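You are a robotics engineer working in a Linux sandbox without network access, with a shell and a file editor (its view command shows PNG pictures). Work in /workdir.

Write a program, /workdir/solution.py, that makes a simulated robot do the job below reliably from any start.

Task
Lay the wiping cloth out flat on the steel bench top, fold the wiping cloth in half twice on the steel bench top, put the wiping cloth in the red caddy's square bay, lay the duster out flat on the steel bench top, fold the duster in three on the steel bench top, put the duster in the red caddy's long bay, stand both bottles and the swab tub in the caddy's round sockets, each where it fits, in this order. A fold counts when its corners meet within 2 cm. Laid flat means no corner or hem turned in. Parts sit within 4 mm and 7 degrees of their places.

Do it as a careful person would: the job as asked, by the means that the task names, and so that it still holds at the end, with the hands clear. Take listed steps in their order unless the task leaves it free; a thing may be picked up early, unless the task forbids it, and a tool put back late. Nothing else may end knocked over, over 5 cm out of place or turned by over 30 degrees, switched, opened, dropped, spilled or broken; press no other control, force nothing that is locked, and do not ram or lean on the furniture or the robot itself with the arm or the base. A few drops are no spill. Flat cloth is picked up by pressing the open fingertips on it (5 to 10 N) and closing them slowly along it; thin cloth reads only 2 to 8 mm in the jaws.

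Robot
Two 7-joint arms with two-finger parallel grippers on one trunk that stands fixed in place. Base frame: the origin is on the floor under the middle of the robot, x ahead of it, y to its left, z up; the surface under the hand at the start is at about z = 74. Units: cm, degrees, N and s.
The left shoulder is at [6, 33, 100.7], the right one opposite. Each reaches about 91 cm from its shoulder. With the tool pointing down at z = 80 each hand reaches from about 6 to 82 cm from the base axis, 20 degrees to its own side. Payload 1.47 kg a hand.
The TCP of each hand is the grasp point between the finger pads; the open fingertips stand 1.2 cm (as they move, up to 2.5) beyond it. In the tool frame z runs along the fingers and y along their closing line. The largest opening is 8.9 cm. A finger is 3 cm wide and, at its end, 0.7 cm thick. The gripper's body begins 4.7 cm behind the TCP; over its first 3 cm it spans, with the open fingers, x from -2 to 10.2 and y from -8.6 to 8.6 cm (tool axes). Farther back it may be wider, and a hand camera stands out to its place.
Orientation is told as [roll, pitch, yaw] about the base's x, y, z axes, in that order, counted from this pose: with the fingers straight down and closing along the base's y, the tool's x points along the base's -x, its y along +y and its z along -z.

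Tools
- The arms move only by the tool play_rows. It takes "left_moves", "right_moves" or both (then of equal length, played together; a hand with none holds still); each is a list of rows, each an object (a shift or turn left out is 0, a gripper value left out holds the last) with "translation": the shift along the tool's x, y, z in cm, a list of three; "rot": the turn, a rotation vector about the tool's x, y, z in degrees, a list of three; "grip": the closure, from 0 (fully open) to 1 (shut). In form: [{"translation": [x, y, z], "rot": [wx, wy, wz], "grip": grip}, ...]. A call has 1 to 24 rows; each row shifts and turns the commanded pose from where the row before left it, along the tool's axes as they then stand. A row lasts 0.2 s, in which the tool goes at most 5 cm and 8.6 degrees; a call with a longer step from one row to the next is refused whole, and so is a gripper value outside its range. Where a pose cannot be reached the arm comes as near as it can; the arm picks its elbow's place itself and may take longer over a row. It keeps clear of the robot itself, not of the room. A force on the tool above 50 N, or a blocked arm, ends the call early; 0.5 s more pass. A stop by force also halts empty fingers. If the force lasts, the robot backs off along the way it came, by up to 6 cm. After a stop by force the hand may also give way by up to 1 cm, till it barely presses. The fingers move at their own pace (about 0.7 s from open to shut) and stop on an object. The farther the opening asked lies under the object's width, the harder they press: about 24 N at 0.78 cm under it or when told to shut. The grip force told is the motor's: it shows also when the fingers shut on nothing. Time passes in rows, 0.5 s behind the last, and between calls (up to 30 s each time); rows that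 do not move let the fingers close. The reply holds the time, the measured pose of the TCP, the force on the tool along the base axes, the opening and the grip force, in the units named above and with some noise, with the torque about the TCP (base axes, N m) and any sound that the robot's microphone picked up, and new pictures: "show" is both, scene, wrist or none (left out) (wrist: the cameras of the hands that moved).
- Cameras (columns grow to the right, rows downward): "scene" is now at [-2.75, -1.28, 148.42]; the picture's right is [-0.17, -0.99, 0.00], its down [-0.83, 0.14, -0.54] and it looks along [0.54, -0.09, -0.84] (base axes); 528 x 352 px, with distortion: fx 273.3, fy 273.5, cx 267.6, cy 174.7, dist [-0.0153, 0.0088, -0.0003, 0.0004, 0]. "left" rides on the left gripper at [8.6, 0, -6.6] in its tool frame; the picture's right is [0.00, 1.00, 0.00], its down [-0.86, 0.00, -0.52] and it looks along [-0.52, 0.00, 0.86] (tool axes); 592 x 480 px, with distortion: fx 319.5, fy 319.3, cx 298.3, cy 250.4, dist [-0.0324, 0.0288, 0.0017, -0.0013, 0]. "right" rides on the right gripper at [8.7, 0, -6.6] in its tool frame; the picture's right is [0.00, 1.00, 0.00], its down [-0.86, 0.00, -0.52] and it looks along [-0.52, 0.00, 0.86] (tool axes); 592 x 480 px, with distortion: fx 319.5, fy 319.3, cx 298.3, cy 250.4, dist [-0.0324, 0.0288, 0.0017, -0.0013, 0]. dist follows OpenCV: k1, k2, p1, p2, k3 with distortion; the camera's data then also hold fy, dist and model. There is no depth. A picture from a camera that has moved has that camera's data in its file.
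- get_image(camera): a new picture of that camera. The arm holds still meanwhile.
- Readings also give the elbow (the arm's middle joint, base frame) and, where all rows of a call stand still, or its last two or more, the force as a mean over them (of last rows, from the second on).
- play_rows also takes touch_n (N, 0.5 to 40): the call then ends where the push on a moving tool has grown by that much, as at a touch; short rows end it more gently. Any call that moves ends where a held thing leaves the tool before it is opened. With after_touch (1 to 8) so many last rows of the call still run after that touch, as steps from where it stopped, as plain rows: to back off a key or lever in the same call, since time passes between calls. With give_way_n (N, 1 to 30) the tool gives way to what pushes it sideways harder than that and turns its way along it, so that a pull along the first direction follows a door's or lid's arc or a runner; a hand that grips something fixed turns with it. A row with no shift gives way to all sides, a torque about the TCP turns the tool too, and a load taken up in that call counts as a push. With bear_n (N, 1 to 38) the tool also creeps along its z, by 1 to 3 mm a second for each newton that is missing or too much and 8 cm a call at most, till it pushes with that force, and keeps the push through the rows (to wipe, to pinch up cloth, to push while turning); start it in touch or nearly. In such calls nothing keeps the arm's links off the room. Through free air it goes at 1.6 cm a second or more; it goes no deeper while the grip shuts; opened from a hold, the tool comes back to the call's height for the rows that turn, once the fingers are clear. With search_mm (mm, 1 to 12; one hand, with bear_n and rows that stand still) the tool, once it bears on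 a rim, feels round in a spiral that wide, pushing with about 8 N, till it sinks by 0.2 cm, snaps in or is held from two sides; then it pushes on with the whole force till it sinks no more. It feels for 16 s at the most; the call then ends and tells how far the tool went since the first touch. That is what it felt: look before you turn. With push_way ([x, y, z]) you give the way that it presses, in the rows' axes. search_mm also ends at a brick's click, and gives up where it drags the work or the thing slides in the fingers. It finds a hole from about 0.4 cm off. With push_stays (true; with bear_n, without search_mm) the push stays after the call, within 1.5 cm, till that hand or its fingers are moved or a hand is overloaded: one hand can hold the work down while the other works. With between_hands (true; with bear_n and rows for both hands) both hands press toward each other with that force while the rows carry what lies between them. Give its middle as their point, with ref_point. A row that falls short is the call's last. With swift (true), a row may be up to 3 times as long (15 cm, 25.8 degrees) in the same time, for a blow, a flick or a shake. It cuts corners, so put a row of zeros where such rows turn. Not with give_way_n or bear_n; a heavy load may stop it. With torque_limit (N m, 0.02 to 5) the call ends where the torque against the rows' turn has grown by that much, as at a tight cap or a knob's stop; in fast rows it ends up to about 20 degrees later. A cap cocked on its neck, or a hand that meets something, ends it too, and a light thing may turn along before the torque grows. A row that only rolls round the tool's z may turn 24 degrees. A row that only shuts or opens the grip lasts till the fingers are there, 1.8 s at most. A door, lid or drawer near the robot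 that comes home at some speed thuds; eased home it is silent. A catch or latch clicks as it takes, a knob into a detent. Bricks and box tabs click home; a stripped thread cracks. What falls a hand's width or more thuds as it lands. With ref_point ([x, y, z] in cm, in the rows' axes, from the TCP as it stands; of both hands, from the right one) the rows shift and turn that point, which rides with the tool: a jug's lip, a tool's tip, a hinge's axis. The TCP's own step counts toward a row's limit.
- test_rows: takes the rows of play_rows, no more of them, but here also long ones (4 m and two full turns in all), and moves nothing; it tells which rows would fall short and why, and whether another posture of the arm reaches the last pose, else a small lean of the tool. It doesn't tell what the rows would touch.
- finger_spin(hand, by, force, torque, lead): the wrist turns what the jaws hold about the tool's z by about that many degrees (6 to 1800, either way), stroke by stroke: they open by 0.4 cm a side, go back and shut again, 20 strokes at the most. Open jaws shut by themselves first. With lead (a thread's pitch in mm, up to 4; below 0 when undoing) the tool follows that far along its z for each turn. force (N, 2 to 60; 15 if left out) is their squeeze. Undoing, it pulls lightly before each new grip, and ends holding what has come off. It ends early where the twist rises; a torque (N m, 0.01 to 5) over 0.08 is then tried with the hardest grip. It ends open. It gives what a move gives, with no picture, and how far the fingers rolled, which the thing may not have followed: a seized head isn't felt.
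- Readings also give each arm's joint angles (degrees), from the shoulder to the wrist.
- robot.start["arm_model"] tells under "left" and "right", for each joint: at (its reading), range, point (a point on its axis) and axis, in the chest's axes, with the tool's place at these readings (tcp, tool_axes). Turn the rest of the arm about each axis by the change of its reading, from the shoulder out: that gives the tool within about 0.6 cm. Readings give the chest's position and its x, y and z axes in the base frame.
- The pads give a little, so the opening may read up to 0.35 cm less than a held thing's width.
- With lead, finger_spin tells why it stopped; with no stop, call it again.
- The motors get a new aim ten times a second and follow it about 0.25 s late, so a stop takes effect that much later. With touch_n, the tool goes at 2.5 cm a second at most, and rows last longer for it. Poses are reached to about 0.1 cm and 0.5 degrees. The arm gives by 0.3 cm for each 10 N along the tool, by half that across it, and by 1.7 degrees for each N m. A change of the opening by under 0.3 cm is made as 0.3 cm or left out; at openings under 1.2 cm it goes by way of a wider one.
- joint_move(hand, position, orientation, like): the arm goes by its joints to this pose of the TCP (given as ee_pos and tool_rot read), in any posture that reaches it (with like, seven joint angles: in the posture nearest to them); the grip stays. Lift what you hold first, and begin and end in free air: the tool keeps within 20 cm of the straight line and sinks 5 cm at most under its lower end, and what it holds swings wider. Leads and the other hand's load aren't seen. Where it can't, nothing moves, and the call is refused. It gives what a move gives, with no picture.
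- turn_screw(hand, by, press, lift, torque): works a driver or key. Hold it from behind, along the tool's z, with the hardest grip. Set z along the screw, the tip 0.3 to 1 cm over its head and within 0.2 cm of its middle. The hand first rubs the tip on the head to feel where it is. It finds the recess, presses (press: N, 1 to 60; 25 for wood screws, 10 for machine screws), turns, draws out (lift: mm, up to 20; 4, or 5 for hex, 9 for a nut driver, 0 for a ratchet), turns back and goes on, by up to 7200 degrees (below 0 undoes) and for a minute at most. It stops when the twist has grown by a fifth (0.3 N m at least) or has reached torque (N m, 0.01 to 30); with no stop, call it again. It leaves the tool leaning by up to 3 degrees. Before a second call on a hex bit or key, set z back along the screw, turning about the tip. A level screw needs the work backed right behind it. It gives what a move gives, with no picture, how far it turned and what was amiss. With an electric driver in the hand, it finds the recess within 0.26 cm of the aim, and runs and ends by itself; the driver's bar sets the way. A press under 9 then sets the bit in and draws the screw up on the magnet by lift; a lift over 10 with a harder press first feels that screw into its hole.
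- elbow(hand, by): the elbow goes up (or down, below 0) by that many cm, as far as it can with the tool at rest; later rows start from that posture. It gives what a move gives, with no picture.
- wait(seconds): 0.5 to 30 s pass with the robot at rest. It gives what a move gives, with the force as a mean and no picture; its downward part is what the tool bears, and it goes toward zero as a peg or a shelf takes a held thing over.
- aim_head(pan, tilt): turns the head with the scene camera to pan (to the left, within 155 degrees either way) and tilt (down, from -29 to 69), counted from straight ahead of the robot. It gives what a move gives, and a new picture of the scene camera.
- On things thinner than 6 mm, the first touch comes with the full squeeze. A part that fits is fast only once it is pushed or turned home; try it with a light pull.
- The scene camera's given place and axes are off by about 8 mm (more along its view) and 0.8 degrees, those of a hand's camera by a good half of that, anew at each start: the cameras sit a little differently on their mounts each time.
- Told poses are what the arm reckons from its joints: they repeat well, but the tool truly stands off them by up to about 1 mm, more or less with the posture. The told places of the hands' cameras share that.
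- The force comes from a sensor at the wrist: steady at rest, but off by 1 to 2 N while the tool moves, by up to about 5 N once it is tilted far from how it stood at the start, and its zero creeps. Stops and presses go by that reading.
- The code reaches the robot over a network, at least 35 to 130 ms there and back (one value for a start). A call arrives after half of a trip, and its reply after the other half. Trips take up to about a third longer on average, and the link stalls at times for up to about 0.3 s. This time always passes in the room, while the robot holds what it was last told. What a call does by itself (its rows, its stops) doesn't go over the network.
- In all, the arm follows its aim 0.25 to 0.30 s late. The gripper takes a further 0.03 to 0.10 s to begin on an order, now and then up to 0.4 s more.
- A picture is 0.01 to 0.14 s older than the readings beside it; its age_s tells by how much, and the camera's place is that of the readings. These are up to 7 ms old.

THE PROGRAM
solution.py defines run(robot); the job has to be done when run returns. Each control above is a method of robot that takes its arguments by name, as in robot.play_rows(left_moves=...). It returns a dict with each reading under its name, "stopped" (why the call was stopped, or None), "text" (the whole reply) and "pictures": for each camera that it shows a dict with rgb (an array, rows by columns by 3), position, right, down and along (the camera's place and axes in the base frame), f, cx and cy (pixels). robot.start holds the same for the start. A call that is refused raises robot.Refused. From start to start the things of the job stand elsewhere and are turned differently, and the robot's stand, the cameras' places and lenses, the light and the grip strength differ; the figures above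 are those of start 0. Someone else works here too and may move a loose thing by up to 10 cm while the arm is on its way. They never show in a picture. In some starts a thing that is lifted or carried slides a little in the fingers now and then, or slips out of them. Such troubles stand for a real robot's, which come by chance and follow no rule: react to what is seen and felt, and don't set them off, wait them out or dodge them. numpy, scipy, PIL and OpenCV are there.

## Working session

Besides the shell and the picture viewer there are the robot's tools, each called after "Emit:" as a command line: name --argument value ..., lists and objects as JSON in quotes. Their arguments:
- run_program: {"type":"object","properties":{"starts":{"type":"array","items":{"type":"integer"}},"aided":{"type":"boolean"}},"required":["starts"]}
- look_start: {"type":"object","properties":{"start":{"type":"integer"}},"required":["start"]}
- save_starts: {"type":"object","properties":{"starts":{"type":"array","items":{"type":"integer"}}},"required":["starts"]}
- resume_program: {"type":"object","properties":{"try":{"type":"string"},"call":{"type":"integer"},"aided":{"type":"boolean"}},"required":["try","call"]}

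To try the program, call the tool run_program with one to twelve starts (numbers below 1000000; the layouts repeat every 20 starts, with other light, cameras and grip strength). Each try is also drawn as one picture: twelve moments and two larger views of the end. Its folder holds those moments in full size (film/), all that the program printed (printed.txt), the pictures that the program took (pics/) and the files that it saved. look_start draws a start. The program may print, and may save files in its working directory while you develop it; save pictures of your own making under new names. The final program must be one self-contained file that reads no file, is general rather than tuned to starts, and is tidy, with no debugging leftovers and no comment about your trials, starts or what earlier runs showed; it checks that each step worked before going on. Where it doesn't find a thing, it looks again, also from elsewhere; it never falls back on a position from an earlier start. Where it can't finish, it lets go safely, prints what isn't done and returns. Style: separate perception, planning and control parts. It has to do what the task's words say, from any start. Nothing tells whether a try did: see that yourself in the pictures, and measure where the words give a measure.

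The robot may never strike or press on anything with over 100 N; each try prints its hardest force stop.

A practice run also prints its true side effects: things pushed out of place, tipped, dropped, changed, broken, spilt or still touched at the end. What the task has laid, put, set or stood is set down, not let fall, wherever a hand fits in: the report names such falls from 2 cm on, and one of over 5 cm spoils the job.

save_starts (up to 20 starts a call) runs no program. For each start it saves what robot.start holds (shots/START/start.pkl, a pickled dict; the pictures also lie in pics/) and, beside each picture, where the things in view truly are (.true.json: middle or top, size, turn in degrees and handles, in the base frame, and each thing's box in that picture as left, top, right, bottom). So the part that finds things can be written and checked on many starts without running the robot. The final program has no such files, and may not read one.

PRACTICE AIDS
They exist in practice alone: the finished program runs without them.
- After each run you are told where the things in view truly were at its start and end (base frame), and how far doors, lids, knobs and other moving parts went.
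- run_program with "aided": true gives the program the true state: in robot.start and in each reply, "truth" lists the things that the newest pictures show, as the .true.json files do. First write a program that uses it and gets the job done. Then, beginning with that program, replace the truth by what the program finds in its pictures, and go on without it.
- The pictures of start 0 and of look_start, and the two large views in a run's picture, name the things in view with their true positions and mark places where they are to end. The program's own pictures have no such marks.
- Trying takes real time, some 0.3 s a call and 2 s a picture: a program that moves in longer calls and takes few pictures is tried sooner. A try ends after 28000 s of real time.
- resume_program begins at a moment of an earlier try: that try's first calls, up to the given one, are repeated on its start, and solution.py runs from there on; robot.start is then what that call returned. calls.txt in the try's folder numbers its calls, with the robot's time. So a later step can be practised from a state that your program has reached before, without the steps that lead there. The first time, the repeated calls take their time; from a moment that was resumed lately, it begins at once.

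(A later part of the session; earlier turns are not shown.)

Emit:
run_program --starts '[40,41,42,43,44,45,46,47,48,49,50,51]' --aided true

```text
start 40: the program ran to its end; ended at 364 s after 185 calls; force stops 0; side effects: none; picture: runs/033_start40/film.png
truly, at the start (base frame, cm): wiping cloth middle [32.4, 20.4, 75.8], its own corners [[28.6, 28.5, 74.2], [30.3, 18.9, 74.1], [39.1, 6.9, 74.1], [39.1, 27.9, 74.1]], 34% lying open; steel bench top top [56.0, -10.0, 74.0], turned -90.0 degrees; red caddy's square bay top [34.4, -37.9, 74.4], turned -90.0 degrees; duster middle [56.7, 19.1, 75.8], its own corners [[55.7, 29.6, 74.5], [56.5, 20.4, 74.1], [58.2, 7.1, 74.1], [54.9, 22.5, 77.9]], 24% lying open; red caddy's long bay top [40.5, -54.0, 74.4], turned -90.0 degrees; degreaser bottle middle [67.1, -54.5, 79.8], turned -174.0 degrees; swab tub middle [69.4, -25.1, 77.8], turned 173.0 degrees; primer bottle middle [79.9, -36.2, 79.0], turned -106.0 degrees; caddy middle [40.5, -44.5, 75.5], turned -90.0 degrees
truly, at the end (base frame, cm): wiping cloth middle [34.1, -37.0, 75.1], its own corners [[38.6, -28.9, 74.5], [41.3, -30.0, 74.5], [42.2, -31.6, 75.3], [40.7, -30.1, 74.7]], 28% lying open; steel bench top top [56.0, -10.0, 74.0], turned -90.0 degrees; red caddy's square bay top [34.4, -38.0, 74.4], turned -90.0 degrees; duster middle [57.8, 39.7, 75.0], its own corners [[55.0, 53.3, 75.0], [55.5, 43.6, 74.1], [63.7, 24.4, 75.0], [54.3, 40.4, 77.9]], 40% lying open; red caddy's long bay top [40.5, -54.1, 74.4], turned -90.0 degrees; degreaser bottle middle [67.1, -54.5, 79.8], turned -174.0 degrees; swab tub middle [69.4, -25.1, 77.8], turned 173.0 degrees; primer bottle middle [79.9, -36.2, 79.0], turned -106.0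 degrees; caddy middle [40.5, -44.5, 75.5], turned -90.0 degrees

start 41: the program ran to its end; ended at 379 s after 193 calls; force stops 0; side effects: none; picture: runs/033_start41/film.png
truly, at the start (base frame, cm): wiping cloth middle [31.9, 41.5, 75.7], its own corners [[30.4, 50.2, 74.1], [28.0, 41.1, 74.1], [34.7, 30.1, 74.1], [44.9, 46.2, 74.1]], 35% lying open; steel bench top top [56.0, 10.0, 74.0], turned -90.0 degrees; red caddy's square bay top [34.4, -18.0, 74.4], turned -90.0 degrees; duster middle [57.6, 39.7, 76.0], its own corners [[57.4, 48.3, 74.3], [57.0, 40.3, 74.1], [58.4, 28.7, 74.1], [58.3, 43.8, 77.0]], 21% lying open; red caddy's long bay top [40.5, -34.1, 74.4], turned -90.0 degrees; degreaser bottle middle [64.6, -10.3, 79.8], turned -61.0 degrees; swab tub middle [71.3, -32.7, 77.8], turned 142.0 degrees; primer bottle middle [74.4, -11.6, 79.0], turned 49.0 degrees
truly, at the end (base frame, cm): wiping cloth middle [36.5, -14.5, 75.6], its own corners [[48.1, -6.2, 75.2], [47.7, -6.1, 74.7], [40.8, -22.8, 75.2], [39.5, -27.1, 74.5]], 40% lying open; steel bench top top [56.0, 10.0, 74.0], turned -90.0 degrees; red caddy's square bay top [34.1, -17.9, 74.4], turned -90.0 degrees; duster middle [56.0, 61.2, 75.5], its own corners [[55.5, 70.6, 74.6], [55.3, 62.1, 74.1], [57.4, 50.1, 74.1], [56.6, 66.0, 75.4]], 22% lying open; red caddy's long bay top [40.2, -34.0, 74.4], turned -90.0 degrees; degreaser bottle middle [64.6, -10.3, 79.8], turned -61.0 degrees; swab tub middle [71.3, -32.7, 77.8], turned 142.0 degrees; primer bottle middle [74.4, -11.6, 79.0], turned 49.0 degrees; caddy middle [40.2, -24.5, 75.5], turned -90.0 degrees

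start 42: the program ran to its end; ended at 179 s after 94 calls; force stops 0; side effects: none; picture: runs/033_start42/film.png
truly, at the start (base frame, cm): wiping cloth middle [30.7, 49.4, 75.6], its own corners [[30.5, 57.6, 74.1], [30.5, 49.4, 74.1], [34.3, 38.5, 74.1], [41.5, 54.3, 74.1]], 36% lying open; steel bench top top [56.0, 20.0, 74.0], turned -90.0 degrees; red caddy's square bay top [34.4, -7.9, 74.4], turned -90.0 degrees; duster middle [55.8, 49.6, 75.7], its own corners [[57.7, 58.6, 74.4], [56.5, 50.8, 74.1], [52.8, 38.2, 74.1], [56.4, 52.7, 79.0]], 23% lying open; red caddy's long bay top [40.5, -24.0, 74.4], turned -90.0 degrees; degreaser bottle middle [68.8, -0.8, 79.8], turned -53.0 degrees; swab tub middle [67.7, -21.6, 77.8], turned 80.0 degrees; primer bottle middle [53.3, -38.3, 79.0], turned -143.0 degrees
truly, at the end (base frame, cm): wiping cloth middle [47.5, 23.6, 74.2], its own corners [[27.9, 30.4, 74.1], [40.8, 4.3, 74.1], [65.6, 18.6, 74.1], [54.4, 42.8, 74.1]], 97% lying open; steel bench top top [56.0, 20.0, 74.0], turned -90.0 degrees; red caddy's square bay top [34.4, -7.9, 74.4], turned -90.0 degrees; duster middle [55.8, 71.0, 75.1], its own corners [[56.3, 82.6, 74.1], [56.2, 73.6, 74.1], [53.6, 57.7, 74.1], [56.2, 73.8, 76.6]], 28% lying open; red caddy's long bay top [40.5, -24.0, 74.4], turned -90.0 degrees; degreaser bottle middle [68.8, -0.8, 79.8], turned -53.0 degrees; swab tub middle [67.7, -21.6, 77.8], turned 80.0 degrees; primer bottle middle [53.3, -38.3, 79.0], turned -143.0 degrees; caddy middle [40.5, -14.5, 75.5], turned -90.0 degrees

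start 43: the program ran to its end; ended at 387 s after 206 calls; force stops 0; side effects: none; picture: runs/033_start43/film.png
truly, at the start (base frame, cm): wiping cloth middle [32.1, 29.5, 75.6], its own corners [[29.8, 38.1, 74.1], [27.4, 27.8, 74.1], [32.5, 15.9, 74.1], [43.6, 35.8, 74.1]], 34% lying open; steel bench top top [56.0, 0.0, 74.0], turned -90.0 degrees; red caddy's square bay top [34.4, -28.0, 74.4], turned -90.0 degrees; duster middle [55.9, 25.1, 75.8], its own corners [[54.3, 34.2, 74.5], [55.4, 25.6, 74.1], [55.7, 14.0, 74.1], [56.5, 29.2, 77.5]], 21% lying open; red caddy's long bay top [40.5, -44.1, 74.4], turned -90.0 degrees; degreaser bottle middle [70.7, -11.7, 79.8], turned 52.0 degrees; swab tub middle [71.8, -37.6, 77.8], turned 20.0 degrees; primer bottle middle [70.4, -48.1, 79.0], turned -56.0 degrees; caddy middle [40.5, -34.5, 75.5], turned -90.0 degrees
truly, at the end (base frame, cm): wiping cloth middle [43.6, 8.6, 74.6], its own corners [[48.6, 16.4, 74.1], [49.0, 16.7, 74.3], [48.9, 17.4, 74.8], [47.5, 17.4, 74.6]], 26% lying open; steel bench top top [56.0, 0.0, 74.0], turned -90.0 degrees; red caddy's square bay top [34.4, -28.0, 74.4], turned -90.0 degrees; duster middle [56.7, 50.6, 75.3], its own corners [[55.5, 62.2, 74.6], [55.8, 53.0, 74.1], [59.0, 37.9, 74.1], [55.0, 53.8, 76.5]], 26% lying open; red caddy's long bay top [40.5, -44.1, 74.4], turned -90.0 degrees; degreaser bottle middle [70.6, -18.2, 79.8], turned 47.0 degrees; swab tub middle [71.8, -37.6, 77.8], turned 20.0 degrees; primer bottle middle [70.4, -48.1, 79.0], turned -56.0 degrees; caddy middle [40.5, -34.5, 75.5], turned -90.0 degrees

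start 44: the program ran to its end; ended at 361 s after 186 calls; force stops 0; side effects: none; picture: runs/033_start44/film.png
truly, at the start (base frame, cm): wiping cloth middle [32.8, 21.4, 75.6], its own corners [[32.2, 30.1, 74.1], [29.7, 20.4, 74.1], [36.2, 10.8, 74.1], [44.6, 25.3, 74.1]], 34% lying open; steel bench top top [56.0, -5.0, 74.0], turned -90.0 degrees; red caddy's square bay top [34.4, -33.0, 74.4], turned -90.0 degrees; duster middle [58.5, 25.3, 76.0], its own corners [[56.0, 34.2, 74.4], [58.0, 25.7, 74.1], [63.1, 16.2, 74.1], [58.7, 27.8, 77.8]], 21% lying open; red caddy's long bay top [40.5, -49.1, 74.4], turned -90.0 degrees; degreaser bottle middle [65.6, -42.7, 79.8], turned 15.0 degrees; swab tub middle [69.0, -20.7, 77.8], turned 69.0 degrees; primer bottle middle [77.8, -24.5, 79.0], turned 47.0 degrees; caddy middle [40.5, -39.5, 75.5], turned -90.0 degrees
truly, at the end (base frame, cm): wiping cloth middle [35.9, -31.3, 75.5], its own corners [[43.7, -30.1, 77.5], [43.7, -33.2, 75.9], [43.1, -36.4, 75.0], [42.1, -37.2, 74.5]], 24% lying open; steel bench top top [56.0, -5.0, 74.0], turned -90.0 degrees; red caddy's square bay top [34.4, -33.0, 74.4], turned -90.0 degrees; duster middle [56.1, 46.1, 75.2], its own corners [[52.2, 57.3, 74.4], [55.5, 47.6, 74.1], [59.8, 34.5, 74.1], [56.4, 49.2, 77.0]], 26% lying open; red caddy's long bay top [40.5, -49.1, 74.4], turned -90.0 degrees; degreaser bottle middle [65.6, -42.7, 79.8], turned 15.0 degrees; swab tub middle [69.0, -20.7, 77.8], turned 69.0 degrees; primer bottle middle [77.8, -24.5, 79.0], turned 47.0 degrees; caddy middle [40.5, -39.5, 75.5], turned -90.0 degrees

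start 45: the program ran to its end; ended at 468 s after 243 calls; force stops 0; side effects: none; picture: runs/033_start45/film.png
truly, at the start (base frame, cm): wiping cloth middle [32.2, 36.7, 75.9], its own corners [[28.9, 45.6, 74.1], [26.5, 35.2, 74.1], [37.4, 26.6, 74.1], [45.3, 42.9, 74.1]], 34% lying open; steel bench top top [56.0, 10.0, 74.0], turned -90.0 degrees; red caddy's square bay top [34.4, -18.0, 74.4], turned -90.0 degrees; duster middle [58.1, 33.0, 76.0], its own corners [[59.1, 42.1, 74.4], [57.7, 34.2, 74.2], [53.5, 22.6, 74.1], [59.9, 36.1, 78.1]], 20% lying open; red caddy's long bay top [40.5, -34.1, 74.4], turned -90.0 degrees; degreaser bottle middle [63.7, 1.5, 79.8], turned -33.0 degrees; swab tub middle [64.1, -38.6, 77.8], turned 16.0 degrees; primer bottle middle [73.3, -14.2, 79.0], turned 170.0 degrees; caddy middle [40.5, -24.5, 75.5], turned -90.0 degrees
truly, at the end (base frame, cm): wiping cloth middle [34.1, -17.4, 75.1], its own corners [[37.8, -8.7, 75.9], [38.9, -9.3, 75.0], [42.4, -11.8, 74.5], [41.6, -12.4, 74.7]], 28% lying open; steel bench top top [56.0, 10.0, 74.0], turned -90.0 degrees; red caddy's square bay top [34.4, -18.0, 74.4], turned -90.0 degrees; duster middle [57.0, 58.1, 75.3], its own corners [[58.1, 70.4, 74.8], [56.4, 62.0, 74.2], [53.8, 44.9, 74.1], [56.9, 60.2, 77.7]], 28% lying open; red caddy's long bay top [40.5, -34.1, 74.4], turned -90.0 degrees; degreaser bottle middle [64.6, -19.3, 79.8], turned -51.0 degrees; swab tub middle [64.1, -38.6, 77.8], turned 16.0 degrees; primer bottle middle [73.3, -14.2, 79.0], turned 170.0 degrees; caddy middle [40.5, -24.5, 75.5], turned -90.0 degrees

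start 46: the program ran to its end; ended at 747 s after 362 calls; force stops 0; side effects: none; picture: runs/033_start46/film.png
truly, at the start (base frame, cm): wiping cloth middle [38.0, 18.5, 75.7], its own corners [[35.0, 26.6, 74.1], [35.2, 17.2, 74.1], [42.5, 8.4, 74.1], [50.5, 24.4, 74.1]], 34% lying open; steel bench top top [61.0, -5.0, 74.0], turned -90.0 degrees; red caddy's square bay top [39.4, -33.0, 74.4], turned -90.0 degrees; duster middle [61.1, 17.4, 75.9], its own corners [[65.5, 25.9, 74.5], [61.7, 17.6, 74.1], [58.6, 7.8, 74.1], [61.7, 20.0, 79.5]], 21% lying open; red caddy's long bay top [45.5, -49.1, 74.4], turned -90.0 degrees; degreaser bottle middle [72.3, -29.5, 79.8], turned 176.0 degrees; swab tub middle [69.2, -13.2, 77.8], turned 158.0 degrees; primer bottle middle [72.5, -40.7, 79.0], turned 174.0 degrees; caddy middle [45.5, -39.5, 75.5], turned -90.0 degrees
truly, at the end (base frame, cm): wiping cloth middle [46.1, 4.8, 74.6], its own corners [[51.1, 13.6, 75.1], [51.1, 13.3, 74.1], [47.7, 12.3, 74.1], [48.9, 12.0, 75.7]], 26% lying open; steel bench top top [61.0, -5.0, 74.0], turned -90.0 degrees; red caddy's square bay top [39.4, -33.0, 74.4], turned -90.0 degrees; duster middle [61.6, 41.5, 75.2], its own corners [[64.0, 54.6, 74.4], [61.4, 45.0, 74.1], [59.4, 27.9, 74.1], [63.0, 41.8, 77.7]], 29% lying open; red caddy's long bay top [45.5, -49.1, 74.4], turned -90.0 degrees; degreaser bottle middle [72.3, -29.5, 79.8], turned 176.0 degrees; swab tub middle [67.6, -57.4, 77.8], turned 118.0 degrees; primer bottle middle [72.5, -40.7, 79.0], turned 174.0 degrees; caddy middle [45.5, -39.5, 75.5], turned -90.0 degrees

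start 47: the program ran to its end; ended at 729 s after 364 calls; force stops 1, the hardest at 50 N; side effects: wc wiper is still touched; picture: runs/033_start47/film.png
truly, at the start (base frame, cm): wiping cloth middle [34.1, 28.5, 75.6], its own corners [[30.1, 36.5, 74.1], [30.6, 27.5, 74.1], [38.3, 17.5, 74.1], [44.2, 35.6, 74.1]], 37% lying open; steel bench top top [56.0, 0.0, 74.0], turned -90.0 degrees; red caddy's square bay top [34.4, -28.0, 74.4], turned -90.0 degrees; duster middle [61.0, 33.0, 75.9], its own corners [[59.3, 42.3, 74.4], [61.1, 33.0, 74.1], [60.6, 22.0, 74.1], [61.5, 35.7, 78.7]], 23% lying open; red caddy's long bay top [40.5, -44.1, 74.4], turned -90.0 degrees; degreaser bottle middle [66.4, -20.7, 79.8], turned 78.0 degrees; swab tub middle [63.3, -32.5, 77.8], turned -108.0 degrees; primer bottle middle [61.8, -48.9, 79.0], turned -147.0 degrees; caddy middle [40.5, -34.5, 75.5], turned -90.0 degrees
truly, at the end (base frame, cm): wiping cloth middle [43.4, 14.7, 80.7], its own corners [[49.4, 22.8, 81.3], [48.1, 21.1, 80.2], [49.5, 17.0, 74.5], [44.6, 16.0, 74.1]], 18% lying open; steel bench top top [56.0, 0.0, 74.0], turned -90.0 degrees; red caddy's square bay top [34.4, -28.0, 74.4], turned -90.0 degrees; duster middle [59.1, 47.2, 75.3], its own corners [[55.2, 60.1, 74.6], [57.2, 49.7, 74.1], [63.1, 34.0, 74.1], [58.9, 48.0, 78.9]], 30% lying open; red caddy's long bay top [40.5, -44.1, 74.4], turned -90.0 degrees; degreaser bottle middle [66.4, -20.7, 79.8], turned 78.0 degrees; swab tub middle [63.3, -32.5, 77.8], turned -108.0 degrees

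start 48: the program ran to its end; ended at 301 s after 155 calls; force stops 0; side effects: none; picture: runs/033_start48/film.png
truly, at the start (base frame, cm): wiping cloth middle [31.7, 26.9, 75.9], its own corners [[30.5, 35.7, 74.1], [30.3, 26.2, 74.1], [34.8, 16.7, 74.1], [42.2, 31.1, 74.1]], 31% lying open; steel bench top top [56.0, 0.0, 74.0], turned -90.0 degrees; red caddy's square bay top [34.4, -28.0, 74.4], turned -90.0 degrees; duster middle [54.0, 24.2, 75.9], its own corners [[55.7, 33.5, 74.4], [53.5, 24.9, 74.2], [55.0, 13.9, 74.1], [54.6, 27.2, 78.1]], 22% lying open; red caddy's long bay top [40.5, -44.1, 74.4], turned -90.0 degrees; degreaser bottle middle [66.0, -45.6, 79.8], turned 165.0 degrees; swab tub middle [72.6, -22.2, 77.8], turned -99.0 degrees; primer bottle middle [81.6, -29.8, 79.0], turned -12.0 degrees; caddy middle [40.5, -34.5, 75.5], turned -90.0 degrees
truly, at the end (base frame, cm): wiping cloth middle [42.2, 7.5, 75.0], its own corners [[41.6, 15.7, 74.1], [42.7, 15.0, 74.2], [48.3, 15.6, 74.5], [47.0, 15.6, 74.8]], 28% lying open; steel bench top top [56.0, 0.0, 74.0], turned -90.0 degrees; red caddy's square bay top [34.4, -28.0, 74.4], turned -90.0 degrees; duster middle [57.5, 47.1, 75.3], its own corners [[59.1, 59.5, 74.4], [56.2, 50.6, 74.2], [58.3, 34.2, 74.1], [57.3, 48.2, 78.7]], 28% lying open; red caddy's long bay top [40.5, -44.1, 74.4], turned -90.0 degrees; degreaser bottle middle [66.0, -45.6, 79.8], turned 165.0 degrees; swab tub middle [72.6, -22.2, 77.8], turned -99.0 degrees; primer bottle middle [81.6, -29.8, 79.0], turned -12.0 degrees; caddy middle [40.5, -34.5, 75.5], turned -90.0 degrees

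start 49: the program ran to its end; ended at 462 s after 223 calls; force stops 0; side effects: none; picture: runs/033_start49/film.png
truly, at the start (base frame, cm): wiping cloth middle [31.4, 39.3, 75.6], its own corners [[28.6, 47.0, 74.1], [26.2, 37.9, 74.1], [35.9, 27.2, 74.1], [42.2, 45.9, 74.1]], 36% lying open; steel bench top top [56.0, 10.0, 74.0], turned -90.0 degrees; red caddy's square bay top [34.4, -18.0, 74.4], turned -90.0 degrees; duster middle [57.5, 37.6, 75.7], its own corners [[63.0, 46.3, 74.4], [57.5, 37.3, 74.1], [54.8, 28.0, 74.1], [56.7, 38.4, 78.2]], 26% lying open; red caddy's long bay top [40.5, -34.1, 74.4], turned -90.0 degrees; degreaser bottle middle [56.0, 2.0, 79.8], turned -165.0 degrees; swab tub middle [69.8, -24.3, 77.8], turned -44.0 degrees; primer bottle middle [60.9, -35.8, 79.0], turned -36.0 degrees
truly, at the end (base frame, cm): wiping cloth middle [32.9, -16.6, 75.6], its own corners [[32.8, -16.0, 74.5], [38.3, -8.7, 75.1], [41.5, -11.9, 74.5], [38.9, -9.6, 74.7]], 26% lying open; steel bench top top [56.0, 10.0, 74.0], turned -90.0 degrees; red caddy's square bay top [34.4, -18.0, 74.4], turned -90.0 degrees; duster middle [57.3, 56.5, 75.0], its own corners [[61.2, 69.7, 74.4], [56.3, 59.0, 74.1], [55.9, 42.3, 74.1], [53.0, 55.6, 76.5]], 39% lying open; red caddy's long bay top [40.5, -34.1, 74.4], turned -90.0 degrees; degreaser bottle middle [66.4, -12.8, 79.8], turned 178.0 degrees; swab tub middle [69.8, -24.3, 77.8], turned -44.0 degrees; primer bottle middle [60.9, -35.8, 79.0], turned -36.0 degrees; caddy middle [40.5, -24.5, 75.5], turned -90.0 degrees

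start 50: the program ran to its end; ended at 608 s after 293 calls; force stops 0; side effects: none; picture: runs/033_start50/film.png
truly, at the start (base frame, cm): wiping cloth middle [38.2, 34.0, 75.7], its own corners [[35.6, 41.6, 74.1], [36.0, 32.5, 74.1], [43.3, 24.0, 74.1], [48.6, 41.2, 74.1]], 31% lying open; steel bench top top [61.0, 5.0, 74.0], turned -90.0 degrees; red caddy's square bay top [39.4, -23.0, 74.4], turned -90.0 degrees; duster middle [64.8, 31.3, 75.8], its own corners [[62.9, 40.7, 74.5], [63.4, 32.0, 74.1], [67.8, 22.0, 74.1], [65.6, 35.3, 77.6]], 20% lying open; red caddy's long bay top [45.5, -39.1, 74.4], turned -90.0 degrees; degreaser bottle middle [56.2, 0.4, 79.8], turned 112.0 degrees; swab tub middle [71.8, -33.4, 77.8], turned 39.0 degrees; primer bottle middle [80.7, -31.4, 79.0], turned 163.0 degrees
truly, at the end (base frame, cm): wiping cloth middle [47.1, 10.8, 74.6], its own corners [[54.7, 17.3, 74.1], [46.8, 17.8, 74.1], [51.5, 19.5, 75.6], [54.9, 17.5, 74.1]], 29% lying open; steel bench top top [61.0, 5.0, 74.0], turned -90.0 degrees; red caddy's square bay top [39.4, -23.0, 74.4], turned -90.0 degrees; duster middle [62.2, 55.9, 75.4], its own corners [[59.5, 65.8, 74.3], [60.7, 56.3, 74.1], [65.2, 46.2, 74.1], [62.4, 60.4, 75.6]], 21% lying open; red caddy's long bay top [45.5, -39.1, 74.4], turned -90.0 degrees; degreaser bottle middle [69.6, -18.7, 79.8], turned 91.0 degrees; swab tub middle [71.8, -33.4, 77.8], turned 39.0 degrees; primer bottle middle [80.7, -31.4, 79.0], turned 163.0 degrees; caddy middle [45.5, -29.5, 75.5], turned -90.0 degrees

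start 51: the program ran to its end; ended at 477 s after 222 calls; force stops 0; side effects: none; picture: runs/033_start51/film.png
truly, at the start (base frame, cm): wiping cloth middle [48.5, 33.8, 75.7], its own corners [[45.4, 42.0, 74.1], [44.1, 32.8, 74.1], [54.2, 22.0, 74.1], [56.5, 39.8, 74.1]], 35% lying open; steel bench top top [71.0, 5.0, 74.0], turned -90.0 degrees; red caddy's square bay top [49.4, -23.0, 74.4], turned -90.0 degrees; duster middle [71.7, 37.2, 75.9], its own corners [[73.0, 46.9, 74.4], [71.3, 38.0, 74.1], [70.6, 25.0, 74.5], [71.2, 42.0, 77.3]], 23% lying open; red caddy's long bay top [55.5, -39.1, 74.4], turned -90.0 degrees; degreaser bottle middle [68.2, -0.8, 79.8], turned -162.0 degrees; swab tub middle [76.8, -26.6, 77.8], turned -95.0 degrees; primer bottle middle [84.9, -23.4, 79.0], turned 175.0 degrees
truly, at the end (base frame, cm): wiping cloth middle [52.0, -19.4, 76.0], its own corners [[59.7, -12.2, 74.1], [58.0, -13.2, 74.1], [58.1, -29.7, 75.3], [57.5, -28.0, 75.0]], 29% lying open; steel bench top top [71.0, 5.0, 74.0], turned -90.0 degrees; red caddy's square bay top [49.4, -23.0, 74.4], turned -90.0 degrees; duster middle [71.5, 55.3, 75.2], its own corners [[73.2, 65.9, 74.1], [71.2, 56.3, 74.1], [69.0, 40.9, 74.7], [71.1, 60.8, 75.4]], 33% lying open; red caddy's long bay top [55.5, -39.1, 74.4], turned -90.0 degrees; degreaser bottle middle [75.6, -51.7, 79.8], turned 156.0 degrees; swab tub middle [76.8, -26.6, 77.8], turned -95.0 degrees; primer bottle middle [84.9, -23.4, 79.0], turned 175.0 degrees; caddy middle [55.5, -29.5, 75.5], turned -90.0 degrees
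```

```bash
cd /workdir; python3 dev/brief.py 033 | cut -c1-900; grep -h -A12 Traceback runs/033*/log.txt | head -30
```

```text
== 40 y26:.23 push y36:.38 {MODE {'pre': 'full', 'lean': 0.0}} b39:.32 SPR <.29,.2> b58:.96(s29 d1.5) iron b70:.97(s29 d0.8) iron b80:.98(s29 d0.7) b83:.99(s29 d0.6) 
   FLAT blue 1.0, [0.4, 0.3, 0.7, 0.4], [0.1, 0.1, 0.1, 0.1] t=157 <.24,.24> b102:.52 
   JUDGE 0.62 pairs [1. 0.9 29.7 29.4 30.2 28.9] <.4> <.55> <.55,.4> b126:.27 
   JUDGE 1.54 pairs [1.9 2. 0.2 0.8 2. 2. ] {PROBE [(0.0, 6.7), (0.19, 4.8), (0.41, 5.4), (0.42, 5.2)] corner [47.1 12.1] inward -115.33300411800155} {LIP edge 5.4 bench} <.33> b154:.26 
   JUDGE 1.17 pairs [4.2 1.9 5.1 0.9 4.8 1.9] {PROBE [(0.04, 4.5), (0.2, 5.6), (0.33, 4.0), (0.5, 4.3)] corner [48.3 12.6] inward -115.90023363342209} {LIP apex 5.6 bay} <.35> b185:.27 
   JUDGE 3.30 pairs [2.9 2.2 2.4 2. 4.6 0.6] {IN BAY [-0.2 -0.4]} END t=364 r=668
== 41 y26:.20 push y36:.21 {MODE {'pre': 'part', 'lean': 0.0}} b39:.35 SPR <.25,.28> b60:.97(s28 d1.8) iron b72:.98(s29 d0.6) b75:.98(s29 d0.5) 
   FLAT blue 0.99, [0. , 0.2, 0.9, 0.5], [0.2, 0.2, 0.1, 0.1] t=135 <.25,.25> b93:.52 
   JUDGE 0.66 pairs [1.1 1.1 29.5 29.3 30.2 28.7] <.31,.31> b110:.46 <.64,.59> b132:.27 
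   JUDGE 2.00 pairs [2.2 0.2 2.5 0.6 2.5 0.7] {PROBE [(0.01, 6.2), (0.28, 4.0), (0.4, 3.8), (0.41, 4.6)] corner [48. 26.3] inward -115.81088390297789} {LIP apex 5.6 bench} <.39> b161:.27 
   JUDGE 3.67 pairs [3.3 1.2 4.9 3.3 6.1 2.1] {PROBE [(0.01, 4.6), (0.12, 4.3), (0.3, 4.0), (0.39, 4.5)] corner [50. 26.9] inward -114.71679133817743} {LIP edge 3.4 bay} <.2> b193:.37 
   JUDGE 10.94 pairs [0.6 4.5 22.6 18.1 18.1 22.5] {NOT IN BAY [3.9 6.6]} {RAISE Setback spoilt} END t=379 r=728
== 42 y27:.22 push y37:.26 {MODE {'pre': 'full', 'lean': 30.0}} b40:.36 SPR <.29,.25> b61:.95(s28 d2.5) iron b74:.95(s28 d1.7) iron b82:.96(s28 d0.7) iron {! the right forearm leant on something, up to 24 N | stopped in row 15 (right hand): the arm was blocked; the } {RAISE Trouble stopped in row 15 (right hand): the arm was blocked; the commanded pose is now the measured one} END t=179 r=259
== 43 {searched deg Sighting(foot=array([70.6, -11.7]), way=None) {'name': 'degreaser bottle', 'centre': [70.7, -11.7} transfer deg felt1.09 y45:.20 push y55:.24 {MODE {'pre': 'part', 'lean': 30.0}} b58:.34 SPR <.2,.2> b77:.96(s29 d1.5) iron b89:.97(s29 d0.7) b92:.98(s29 d0.6) 
   FLAT blue 0.99, [0.2, 0.1, 0.8, 0.4], [0.2, 0.1, 0.1, 0.1] t=165 <.24,.24> b110:.52 
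   JUDGE 0.54 pairs [1.3 1.1 29.3 29.5 30.2 28.6] <.24,.31> {! stopped in row 3 (left hand): the held thing left the tool; the commanded pose is now the measured one} b128:.50 <.44,.41> b150:.26 
   JUDGE 1.02 pairs [1.4 1.3 0.6 1.1 1.2 1.8] {PROBE [(-0.01, 5.4), (0.27, 5.4), (0.37, 5.5), (0.39, 4.1)] corner [46.8 16.6] inward -114.86506825407209} {LIP edge 5.4 bench} <.31> b178:.27 
   JUDGE 1.25 pairs [0.5 1.4 1.8 0.9 1.3 1.7] {PROBE [(-0.03, 6.9), (0.22, 4.4), (0.38, 5.1), (0.39, 4.3)] corner [48.6 17. ] inward -117.13291730719433} {LIP apex 5.6 bench} {MOVED} b197:.27 
   JUDGE 1.25 pairs [0.5 1.5 1.8 0.8 1.2 1.8] {LIP edge 3.4 bay} <.0> b206:.26 
   JUDGE 1.33 pairs [0.5 1.4 1.6 0.9 1.3 1.7] {NOT IN BAY [9.2 35.8]} END t=387 r=749
== 44 y26:.19 push y36:.24 {MODE {'pre': 'full', 'lean': 0.0}} b39:.33 SPR <.23,.28> b59:.95(s29 d1.5) iron b71:.97(s29 d0.6) b74:.98(s29 d0.6) 
   FLAT blue 0.99, [0.4, 0.4, 1. , 0.3], [0.1, 0.1, 0.1, 0.1] t=138 <.23,.23> b92:.51 
   JUDGE 0.62 pairs [1.2 2. 29.1 29.2 30.1 28.3] <.37> <.37> <.37,.37> b116:.26 
   JUDGE 0.60 pairs [1.2 2. 0.7 1.2 1.7 1.7] {PROBE [(-0.05, 5.3), (0.22, 5.4), (0.37, 4.2), (0.38, 4.1)] corner [46.6 12. ] inward -113.90856898282077} {LIP apex 5.6 bench} <.48> b145:.22 
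   JUDGE 1.42 pairs [1.4 0.2 2.3 1.3 2.5 1.2] {PROBE [(-0.05, 5.3), (0.22, 5.3), (0.35, 4.9), (0.34, 5.5)] corner [44. 13.4] inward -101.71134689409372} {LIP edge 3.4 bench} {! stopped in row 2 (right hand): the held thing left the tool; the commanded pose is now the measured one} <.0> b169:.23 
   JUDGE 1.64 pairs [1.5 1. 3.8 1.6 2.9 2.6] {LIP edge 5.4 bay} <.44> b186:.22 
   JUDGE 2.61 pairs [3.5 1.4 7.9 3.4 6.8 4.5] {IN BAY [-0.3 -0.5]} END t=361 r=807
== 45 transfer deg felt1.21 y40:.20 push y50:.27 {MODE {'pre': 'part', 'lean': 0.0}} b53:.34 SPR <.2,.31> b75:.40 SPR <.25,.2> b94:.96(s29 d0.8) iron b106:.97(s28 d0.5) iron b114:.97(s29 d0.4) b117:.98(s29 d0.4) 
   FLAT blue 0.99, [0.1, 0.3, 0.5, 0.3], [0.7, 0.3, 0.1, 0.1] t=227 <.25,.25> b135:.52 
   JUDGE 0.65 pairs [0.8 0.8 29.5 29.5 30.1 28.9] <.28,.39> {! stopped in row 3 (right hand): the held thing left the tool; the commanded pose is now the measured one} b153:.48 <.39,.48> b173:.27 
   JUDGE 1.92 pairs [1.7 1.3 3.3 3.4 4.5 2.1] {PROBE [(-0.02, 5.9), (0.12, 5.2), (0.2, 5.2), (0.41, 5.0)] corner [46.1 27.5] inward -106.08718755905268} {LIP edge 3.4 bench} {! stopped in row 2 (right hand): the held thing left the tool; the commanded pose is now the measured one} <.0> b198:.27 
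   JUDGE 2.59 pairs [1.7 1.2 3.5 3.4 4.7 2.2] {PROBE [(-0.04, 2.9), (0.13, 4.0), (0.21, 4.4), (0.43, 5.2)] corner [45.7 27.8] inward -105.58226656433561} {LIP edge 5.4 bench} <.67> b227:.26 
   JUDGE 2.16 pairs [0.6 1.2 2.7 3.5 3.9 2.3] {LIP apex 5.6 bay} <.39> b243:.27 
   JUDGE 2.71 pairs [1.5 1. 5.4 4.3 5.7 4.1] {IN BAY [-0.7 0.1]} END t=467 r=881
== 46 transfer swa felt1.30 y39:.20 push y49:.28 {MODE {'pre': 'full', 'lean': 30.0}} b52:.34 SPR <.28,.2> b73:.95(s28 d2.0) iron b86:.97(s29 d0.9) iron b96:.98(s29 d0.3) b99:.97(s29 d0.4) 
   FLAT blue 0.98, [0.2, 0.1, 0.8, 0.4], [0.2, 0.1, 0.9, 0.1] t=192 <.24,.24> b118:.53 
   JUDGE 1.09 pairs [1. 1.2 29.5 29.6 30.4 28.8] <.36> <1.04> <1.04,.36> b142:.29 
   JUDGE 4.73 pairs [5.2 5.3 0.9 0.6 4.9 5.6] {RAISE Setback the corners of the wiping cloth don't meet} b144:.28 SPR {! stopped in row 3 (right hand): the held thing left the tool; the commanded pose is now the measured one} <.16,.0> b158:.29 SPR <.24,.4> b179:.32 SPR <.28,.2> b196:.99(s29 d2.2) iron b206:.98(s29 d2.1) iron b216:.98(s29 d1.9) FLIP <.16,.28> b235:.97(s29 d1.9) iron b247:.98(s29 d0.8) b250:.97(s29 d1.2) iron b261:.99(s29 d0.5) b264:.98(s29 d0.3) 
   FLAT blue 0.99, [0.4, 0.4, 0.2, 1.1], [0.1, 0.6, 0.1, 1.7] t=554 <.24,.24> b282:.52 
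   JUDGE 1.12 pairs [29.7 29.1 1.9 1.1 30.2 28.6] <.4> <.6> <.6,.4> b307:.26 
   JUDGE 1.01 pairs [1.2 2.9 2.5 3.5 4.1 2.9] {PROBE [(-0.08, 7.3), (0.12, 4.7), (0.31, 4.6), (0.39, 5.3)] corner [50.3 12.1] inward -118.35388048987902} {LIP edge 5.4 bench} <.32> b334:.26 
   JUDGE 1.46 pairs [1.2 2. 2.8 3.5 3.8 3.1] {PROBE [(-0.03, 5.0), (0.16, 5.7), (0.31, 6.0), (0.41, 4.7)] corner [51.1 13.5] inward -115.99466705963208} {LIP apex 5.6 bench} {MOVED} b353:.26 
   JUDGE 1.50 pairs [1. 2. 2.8 3.5 3.7 3. ] {LIP edge 3.4 bay} <.0> b362:.27 
   JUDGE 1.53 pairs [1. 2. 2.8 3.5 3.8 3. ] {NOT IN BAY [7.1 37.1]} END t=746 r=1354
== 47 y26:.22 push y36:.28 {MODE {'pre': 'part', 'lean': 30.0}} b39:.36 SPR <.25,.25> b59:.97(s29 d1.5) iron b71:.99(s29 d0.5) b74:.99(s29 d0.4) 
   FLAT blue 0.99, [0.6, 0.1, 0.9, 0.6], [0.4, 0.1, 0.1, 0.1] t=133 <.25,.25> b92:.52 
   JUDGE 0.66 pairs [1. 0.8 29.5 29.5 30. 29. ] <.32,.4> {! stopped in row 3 (left hand): the held thing left the tool; the commanded pose is now the measured one} b110:.49 <.36,.44> b131:.27 
   JUDGE 2.62 pairs [1. 0.2 1.9 0.9 1.8 0.9] {RAISE Setback the corners of the wiping cloth don't meet} b133:.27 SPR <.25,.15> {! stopped in row 6 (right hand): the held thing left the tool; the commanded pose is now the measured one} put_down {! stopped in row 14 (right hand): the force on the tool passed its limit at 50 N (the readings are from after } {! stopped in row 4 (left hand): the arm was blocked (hand on the other arm); the commanded pose is now the mea} {RAISE Setback the wiping cloth had to be put down: stopped in row 6 (right hand): the held thing left the tool} b154:.21 fetch felt0.53 <.44> put_down b174:.23 SPR <.0,.32> b192:.27 SPR <.29,.36> b212:.46 push b222:.39 SPR <.25,.25> b243:.95(s28 d1.9) iron b256:.96(s29 d1.4) iron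 b267:.97(s29 d0.7) b270:.96(s28 d0.8) 
   FLAT blue 0.96, [2.5, 0.9, 0.2, 0.7], [0.1, 0.1, 0.4, 1.7] t=539 <.25,.25> b289:.51 
   JUDGE 1.43 pairs [4.5 2.9 28.7 28.9 30.2 27.7] <.47,.36> b311:.28 
   JUDGE 1.96 pairs [2.4 3.9 4.4 2.5 0.7 4.6] {PROBE [(0.06, 5.0), (0.28, 5.6), (0.33, 4.4), (0.47, 4.5)] corner [47.2 15.7] inward -116.7580303060341} {LIP apex 5.6 bench} <.36> b342:.28 
   JUDGE 3.81 pairs [2.2 5.1 6.6 1.9 2.1 5. ] {PROBE [(0.08, 5.2), (0.22, 5.4), (0.31, 4.1), (0.5, 4.7)] corner [50.4 16.6] inward -124.14632219124118} {LIP edge 3.4 bench} <.21> {WATCHDOG} END t=729 r=1401
== 48 y26:.21 push y36:.26 {MODE {'pre': 'full', 'lean': 0.0}} b39:.31 SPR <.29,.19> b61:.94(s28 d1.8) iron b73:.96(s29 d0.8) iron b83:.97(s29 d0.4) b86:.98(s29 d0.6) 
   FLAT blue 1.0, [0.6, 0.2, 0.2, 0.3], [0.1, 0.1, 0.4, 0.1] t=164 <.26,.26> b104:.51 
   JUDGE 0.67 pairs [0.8 1.9 29.3 29.7 30.2 28.7] <.38> <.48> <.48,.38> b128:.27 
   JUDGE 1.98 pairs [1.4 1.7 2. 1.9 3.2 1.1] {PROBE [(-0.02, 6.7), (0.11, 5.7), (0.28, 5.1), (0.39, 5.2)] corner [45.1 16.9] inward -108.10833153768203} {LIP edge 3.4 bench} <.19> b155:.27 
   JUDGE 4.78 pairs [1.3 1.3 5.4 5.6 6.7 4.4] {RAISE Setback spoilt} END t=301 r=588
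== 49 transfer deg felt1.25 y40:.25 push y50:.38 {MODE {'pre': 'part', 'lean': 0.0}} b53:.36 SPR <.25,.21> b73:.97(s29 d0.9) iron b85:.98(s29 d0.7) b88:.99(s29 d0.6) 
   FLAT blue 1.0, [0.1, 0.2, 0.6, 0.4], [0.2, 0.1, 0.1, 0.1] t=165 <.25,.25> b106:.52 
   JUDGE 1.09 pairs [1. 2.8 28.9 29.3 30.2 28. ] <.32,.65> {! stopped in row 3 (left hand): the held thing left the tool; the commanded pose is now the measured one} b124:.50 <.25,.44> {! stopped in row 4 (right hand): the held thing left the tool; the commanded pose is now the measured one} b142:.48 <1.16,.44> b163:.26 
   JUDGE 0.97 pairs [5.6 2.9 4. 1.4 6. 2.3] {PROBE [(0.01, 0.9), (0.19, 3.9), (0.41, 5.4), (0.56, 5.9)] corner [48.9 23.7] inward -125.72584221953838} {LIP edge 5.4 bench} <.32> b191:.25 
   JUDGE 1.67 pairs [7.6 3. 8.8 1.7 9.1 3.4] {PROBE [(0.02, 1.4), (0.16, 3.5), (0.32, 5.4), (0.51, 5.4)] corner [47.9 26.5] inward -110.7314095996856} {LIP apex 5.6 bay} <.4> b223:.26 
   JUDGE 4.24 pairs [9.2 3.5 8.8 4.6 9.6 1.2] {NOT IN BAY [1.2 -0.1]} END t=462 r=952
== 50 transfer deg felt1.10 y39:.20 push y49:.20 {MODE {'pre': 'full', 'lean': 30.0}} b52:.31 SPR <.2,.2> b71:.95(s28 d1.6) iron b83:.96(s29 d0.8) iron b91:.98(s29 d0.5) b94:.98(s29 d0.5) 
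   FLAT blue 0.98, [0.4, 0.1, 0.8, 0.5], [0.3, 0.1, 0.1, 0.1] t=177 <.24,.24> b113:.52 
   JUDGE 0.68 pairs [0.9 1.2 29.6 29.4 30.2 28.9] <.48> <1.0> <1.0,.48> b137:.29 
   JUDGE 3.87 pairs [7.3 5.4 0.9 4.2 5.2 6.9] {RAISE Setback the corners of the wiping cloth don't meet} b139:.28 SPR <.2,.2> b156:.32 SPR <.24,.28> b173:.57 SPR <.2,.28> b193:.75 iron b204:.76(s24 d4.6) iron b215:.79(s25 d5.0) FLIP <.2,.2> b236:.98(s29 d1.2) iron b248:.99(s29 d0.7) b251:.99(s29 d0.6) 
   FLAT blue 0.99, [0.5, 0.1, 0.7, 0.6], [0.1, 0.5, 1.4, 0.9] t=517 <.24,.24> b270:.51 
   JUDGE 1.82 pairs [1.4 2.5 29. 29.3 30.2 28.1] <.36> <1.08> <1.08,.36> b293:.29 
   JUDGE 4.51 pairs [7.9 4.2 0.3 5.2 4.2 8.1] {RAISE Setback the corners of the wiping cloth don't meet} END t=608 r=1162
== 51 transfer deg felt1.22 y39:.23 push y49:.31 {MODE {'pre': 'part', 'lean': 30.0}} b52:.35 SPR <.24,.24> b72:.98(s29 d1.8) iron b84:.98(s29 d0.5) b87:.98(s29 d0.5) 
   FLAT blue 0.99, [0.3, 0.4, 0.6, 0.6], [0.1, 0.2, 0.1, 0.1] t=168 <.24,.24> b105:.52 
   JUDGE 0.87 pairs [1.1 1.1 29.1 29.3 30.1 28.4] <.24,.48> {! stopped in row 3 (left hand): the held thing left the tool; the commanded pose is now the measured one} b123:.50 <.32,.41> {! stopped in row 3 (left hand): the held thing left the tool; the commanded pose is now the measured one} b141:.47 <.41,.41> b163:.27 
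   JUDGE 1.98 pairs [1.1 1.4 1. 1.1 2.1 0.6] {PROBE [(-0.02, 6.0), (0.22, 4.4), (0.39, 3.9), (0.39, 5.1)] corner [59.6 21. ] inward -116.69582437784521} {LIP edge 3.4 bench} <.2> b191:.21 
   JUDGE 2.06 pairs [1. 3.3 3.6 5.2 5.3 4.1] {PROBE [(-0.03, 5.3), (0.12, 4.4), (0.18, 4.8), (0.31, 5.1)] corner [60.7 20.6] inward -122.32576965886211} {LIP edge 5.4 bay} <.32> b222:.30 
   JUDGE 10.00 pairs [2. 1.8 16. 16.5 17.6 14.8] {NOT IN BAY [1.6 4.2]} {RAISE Setback spoilt} END t=477 r=919
```

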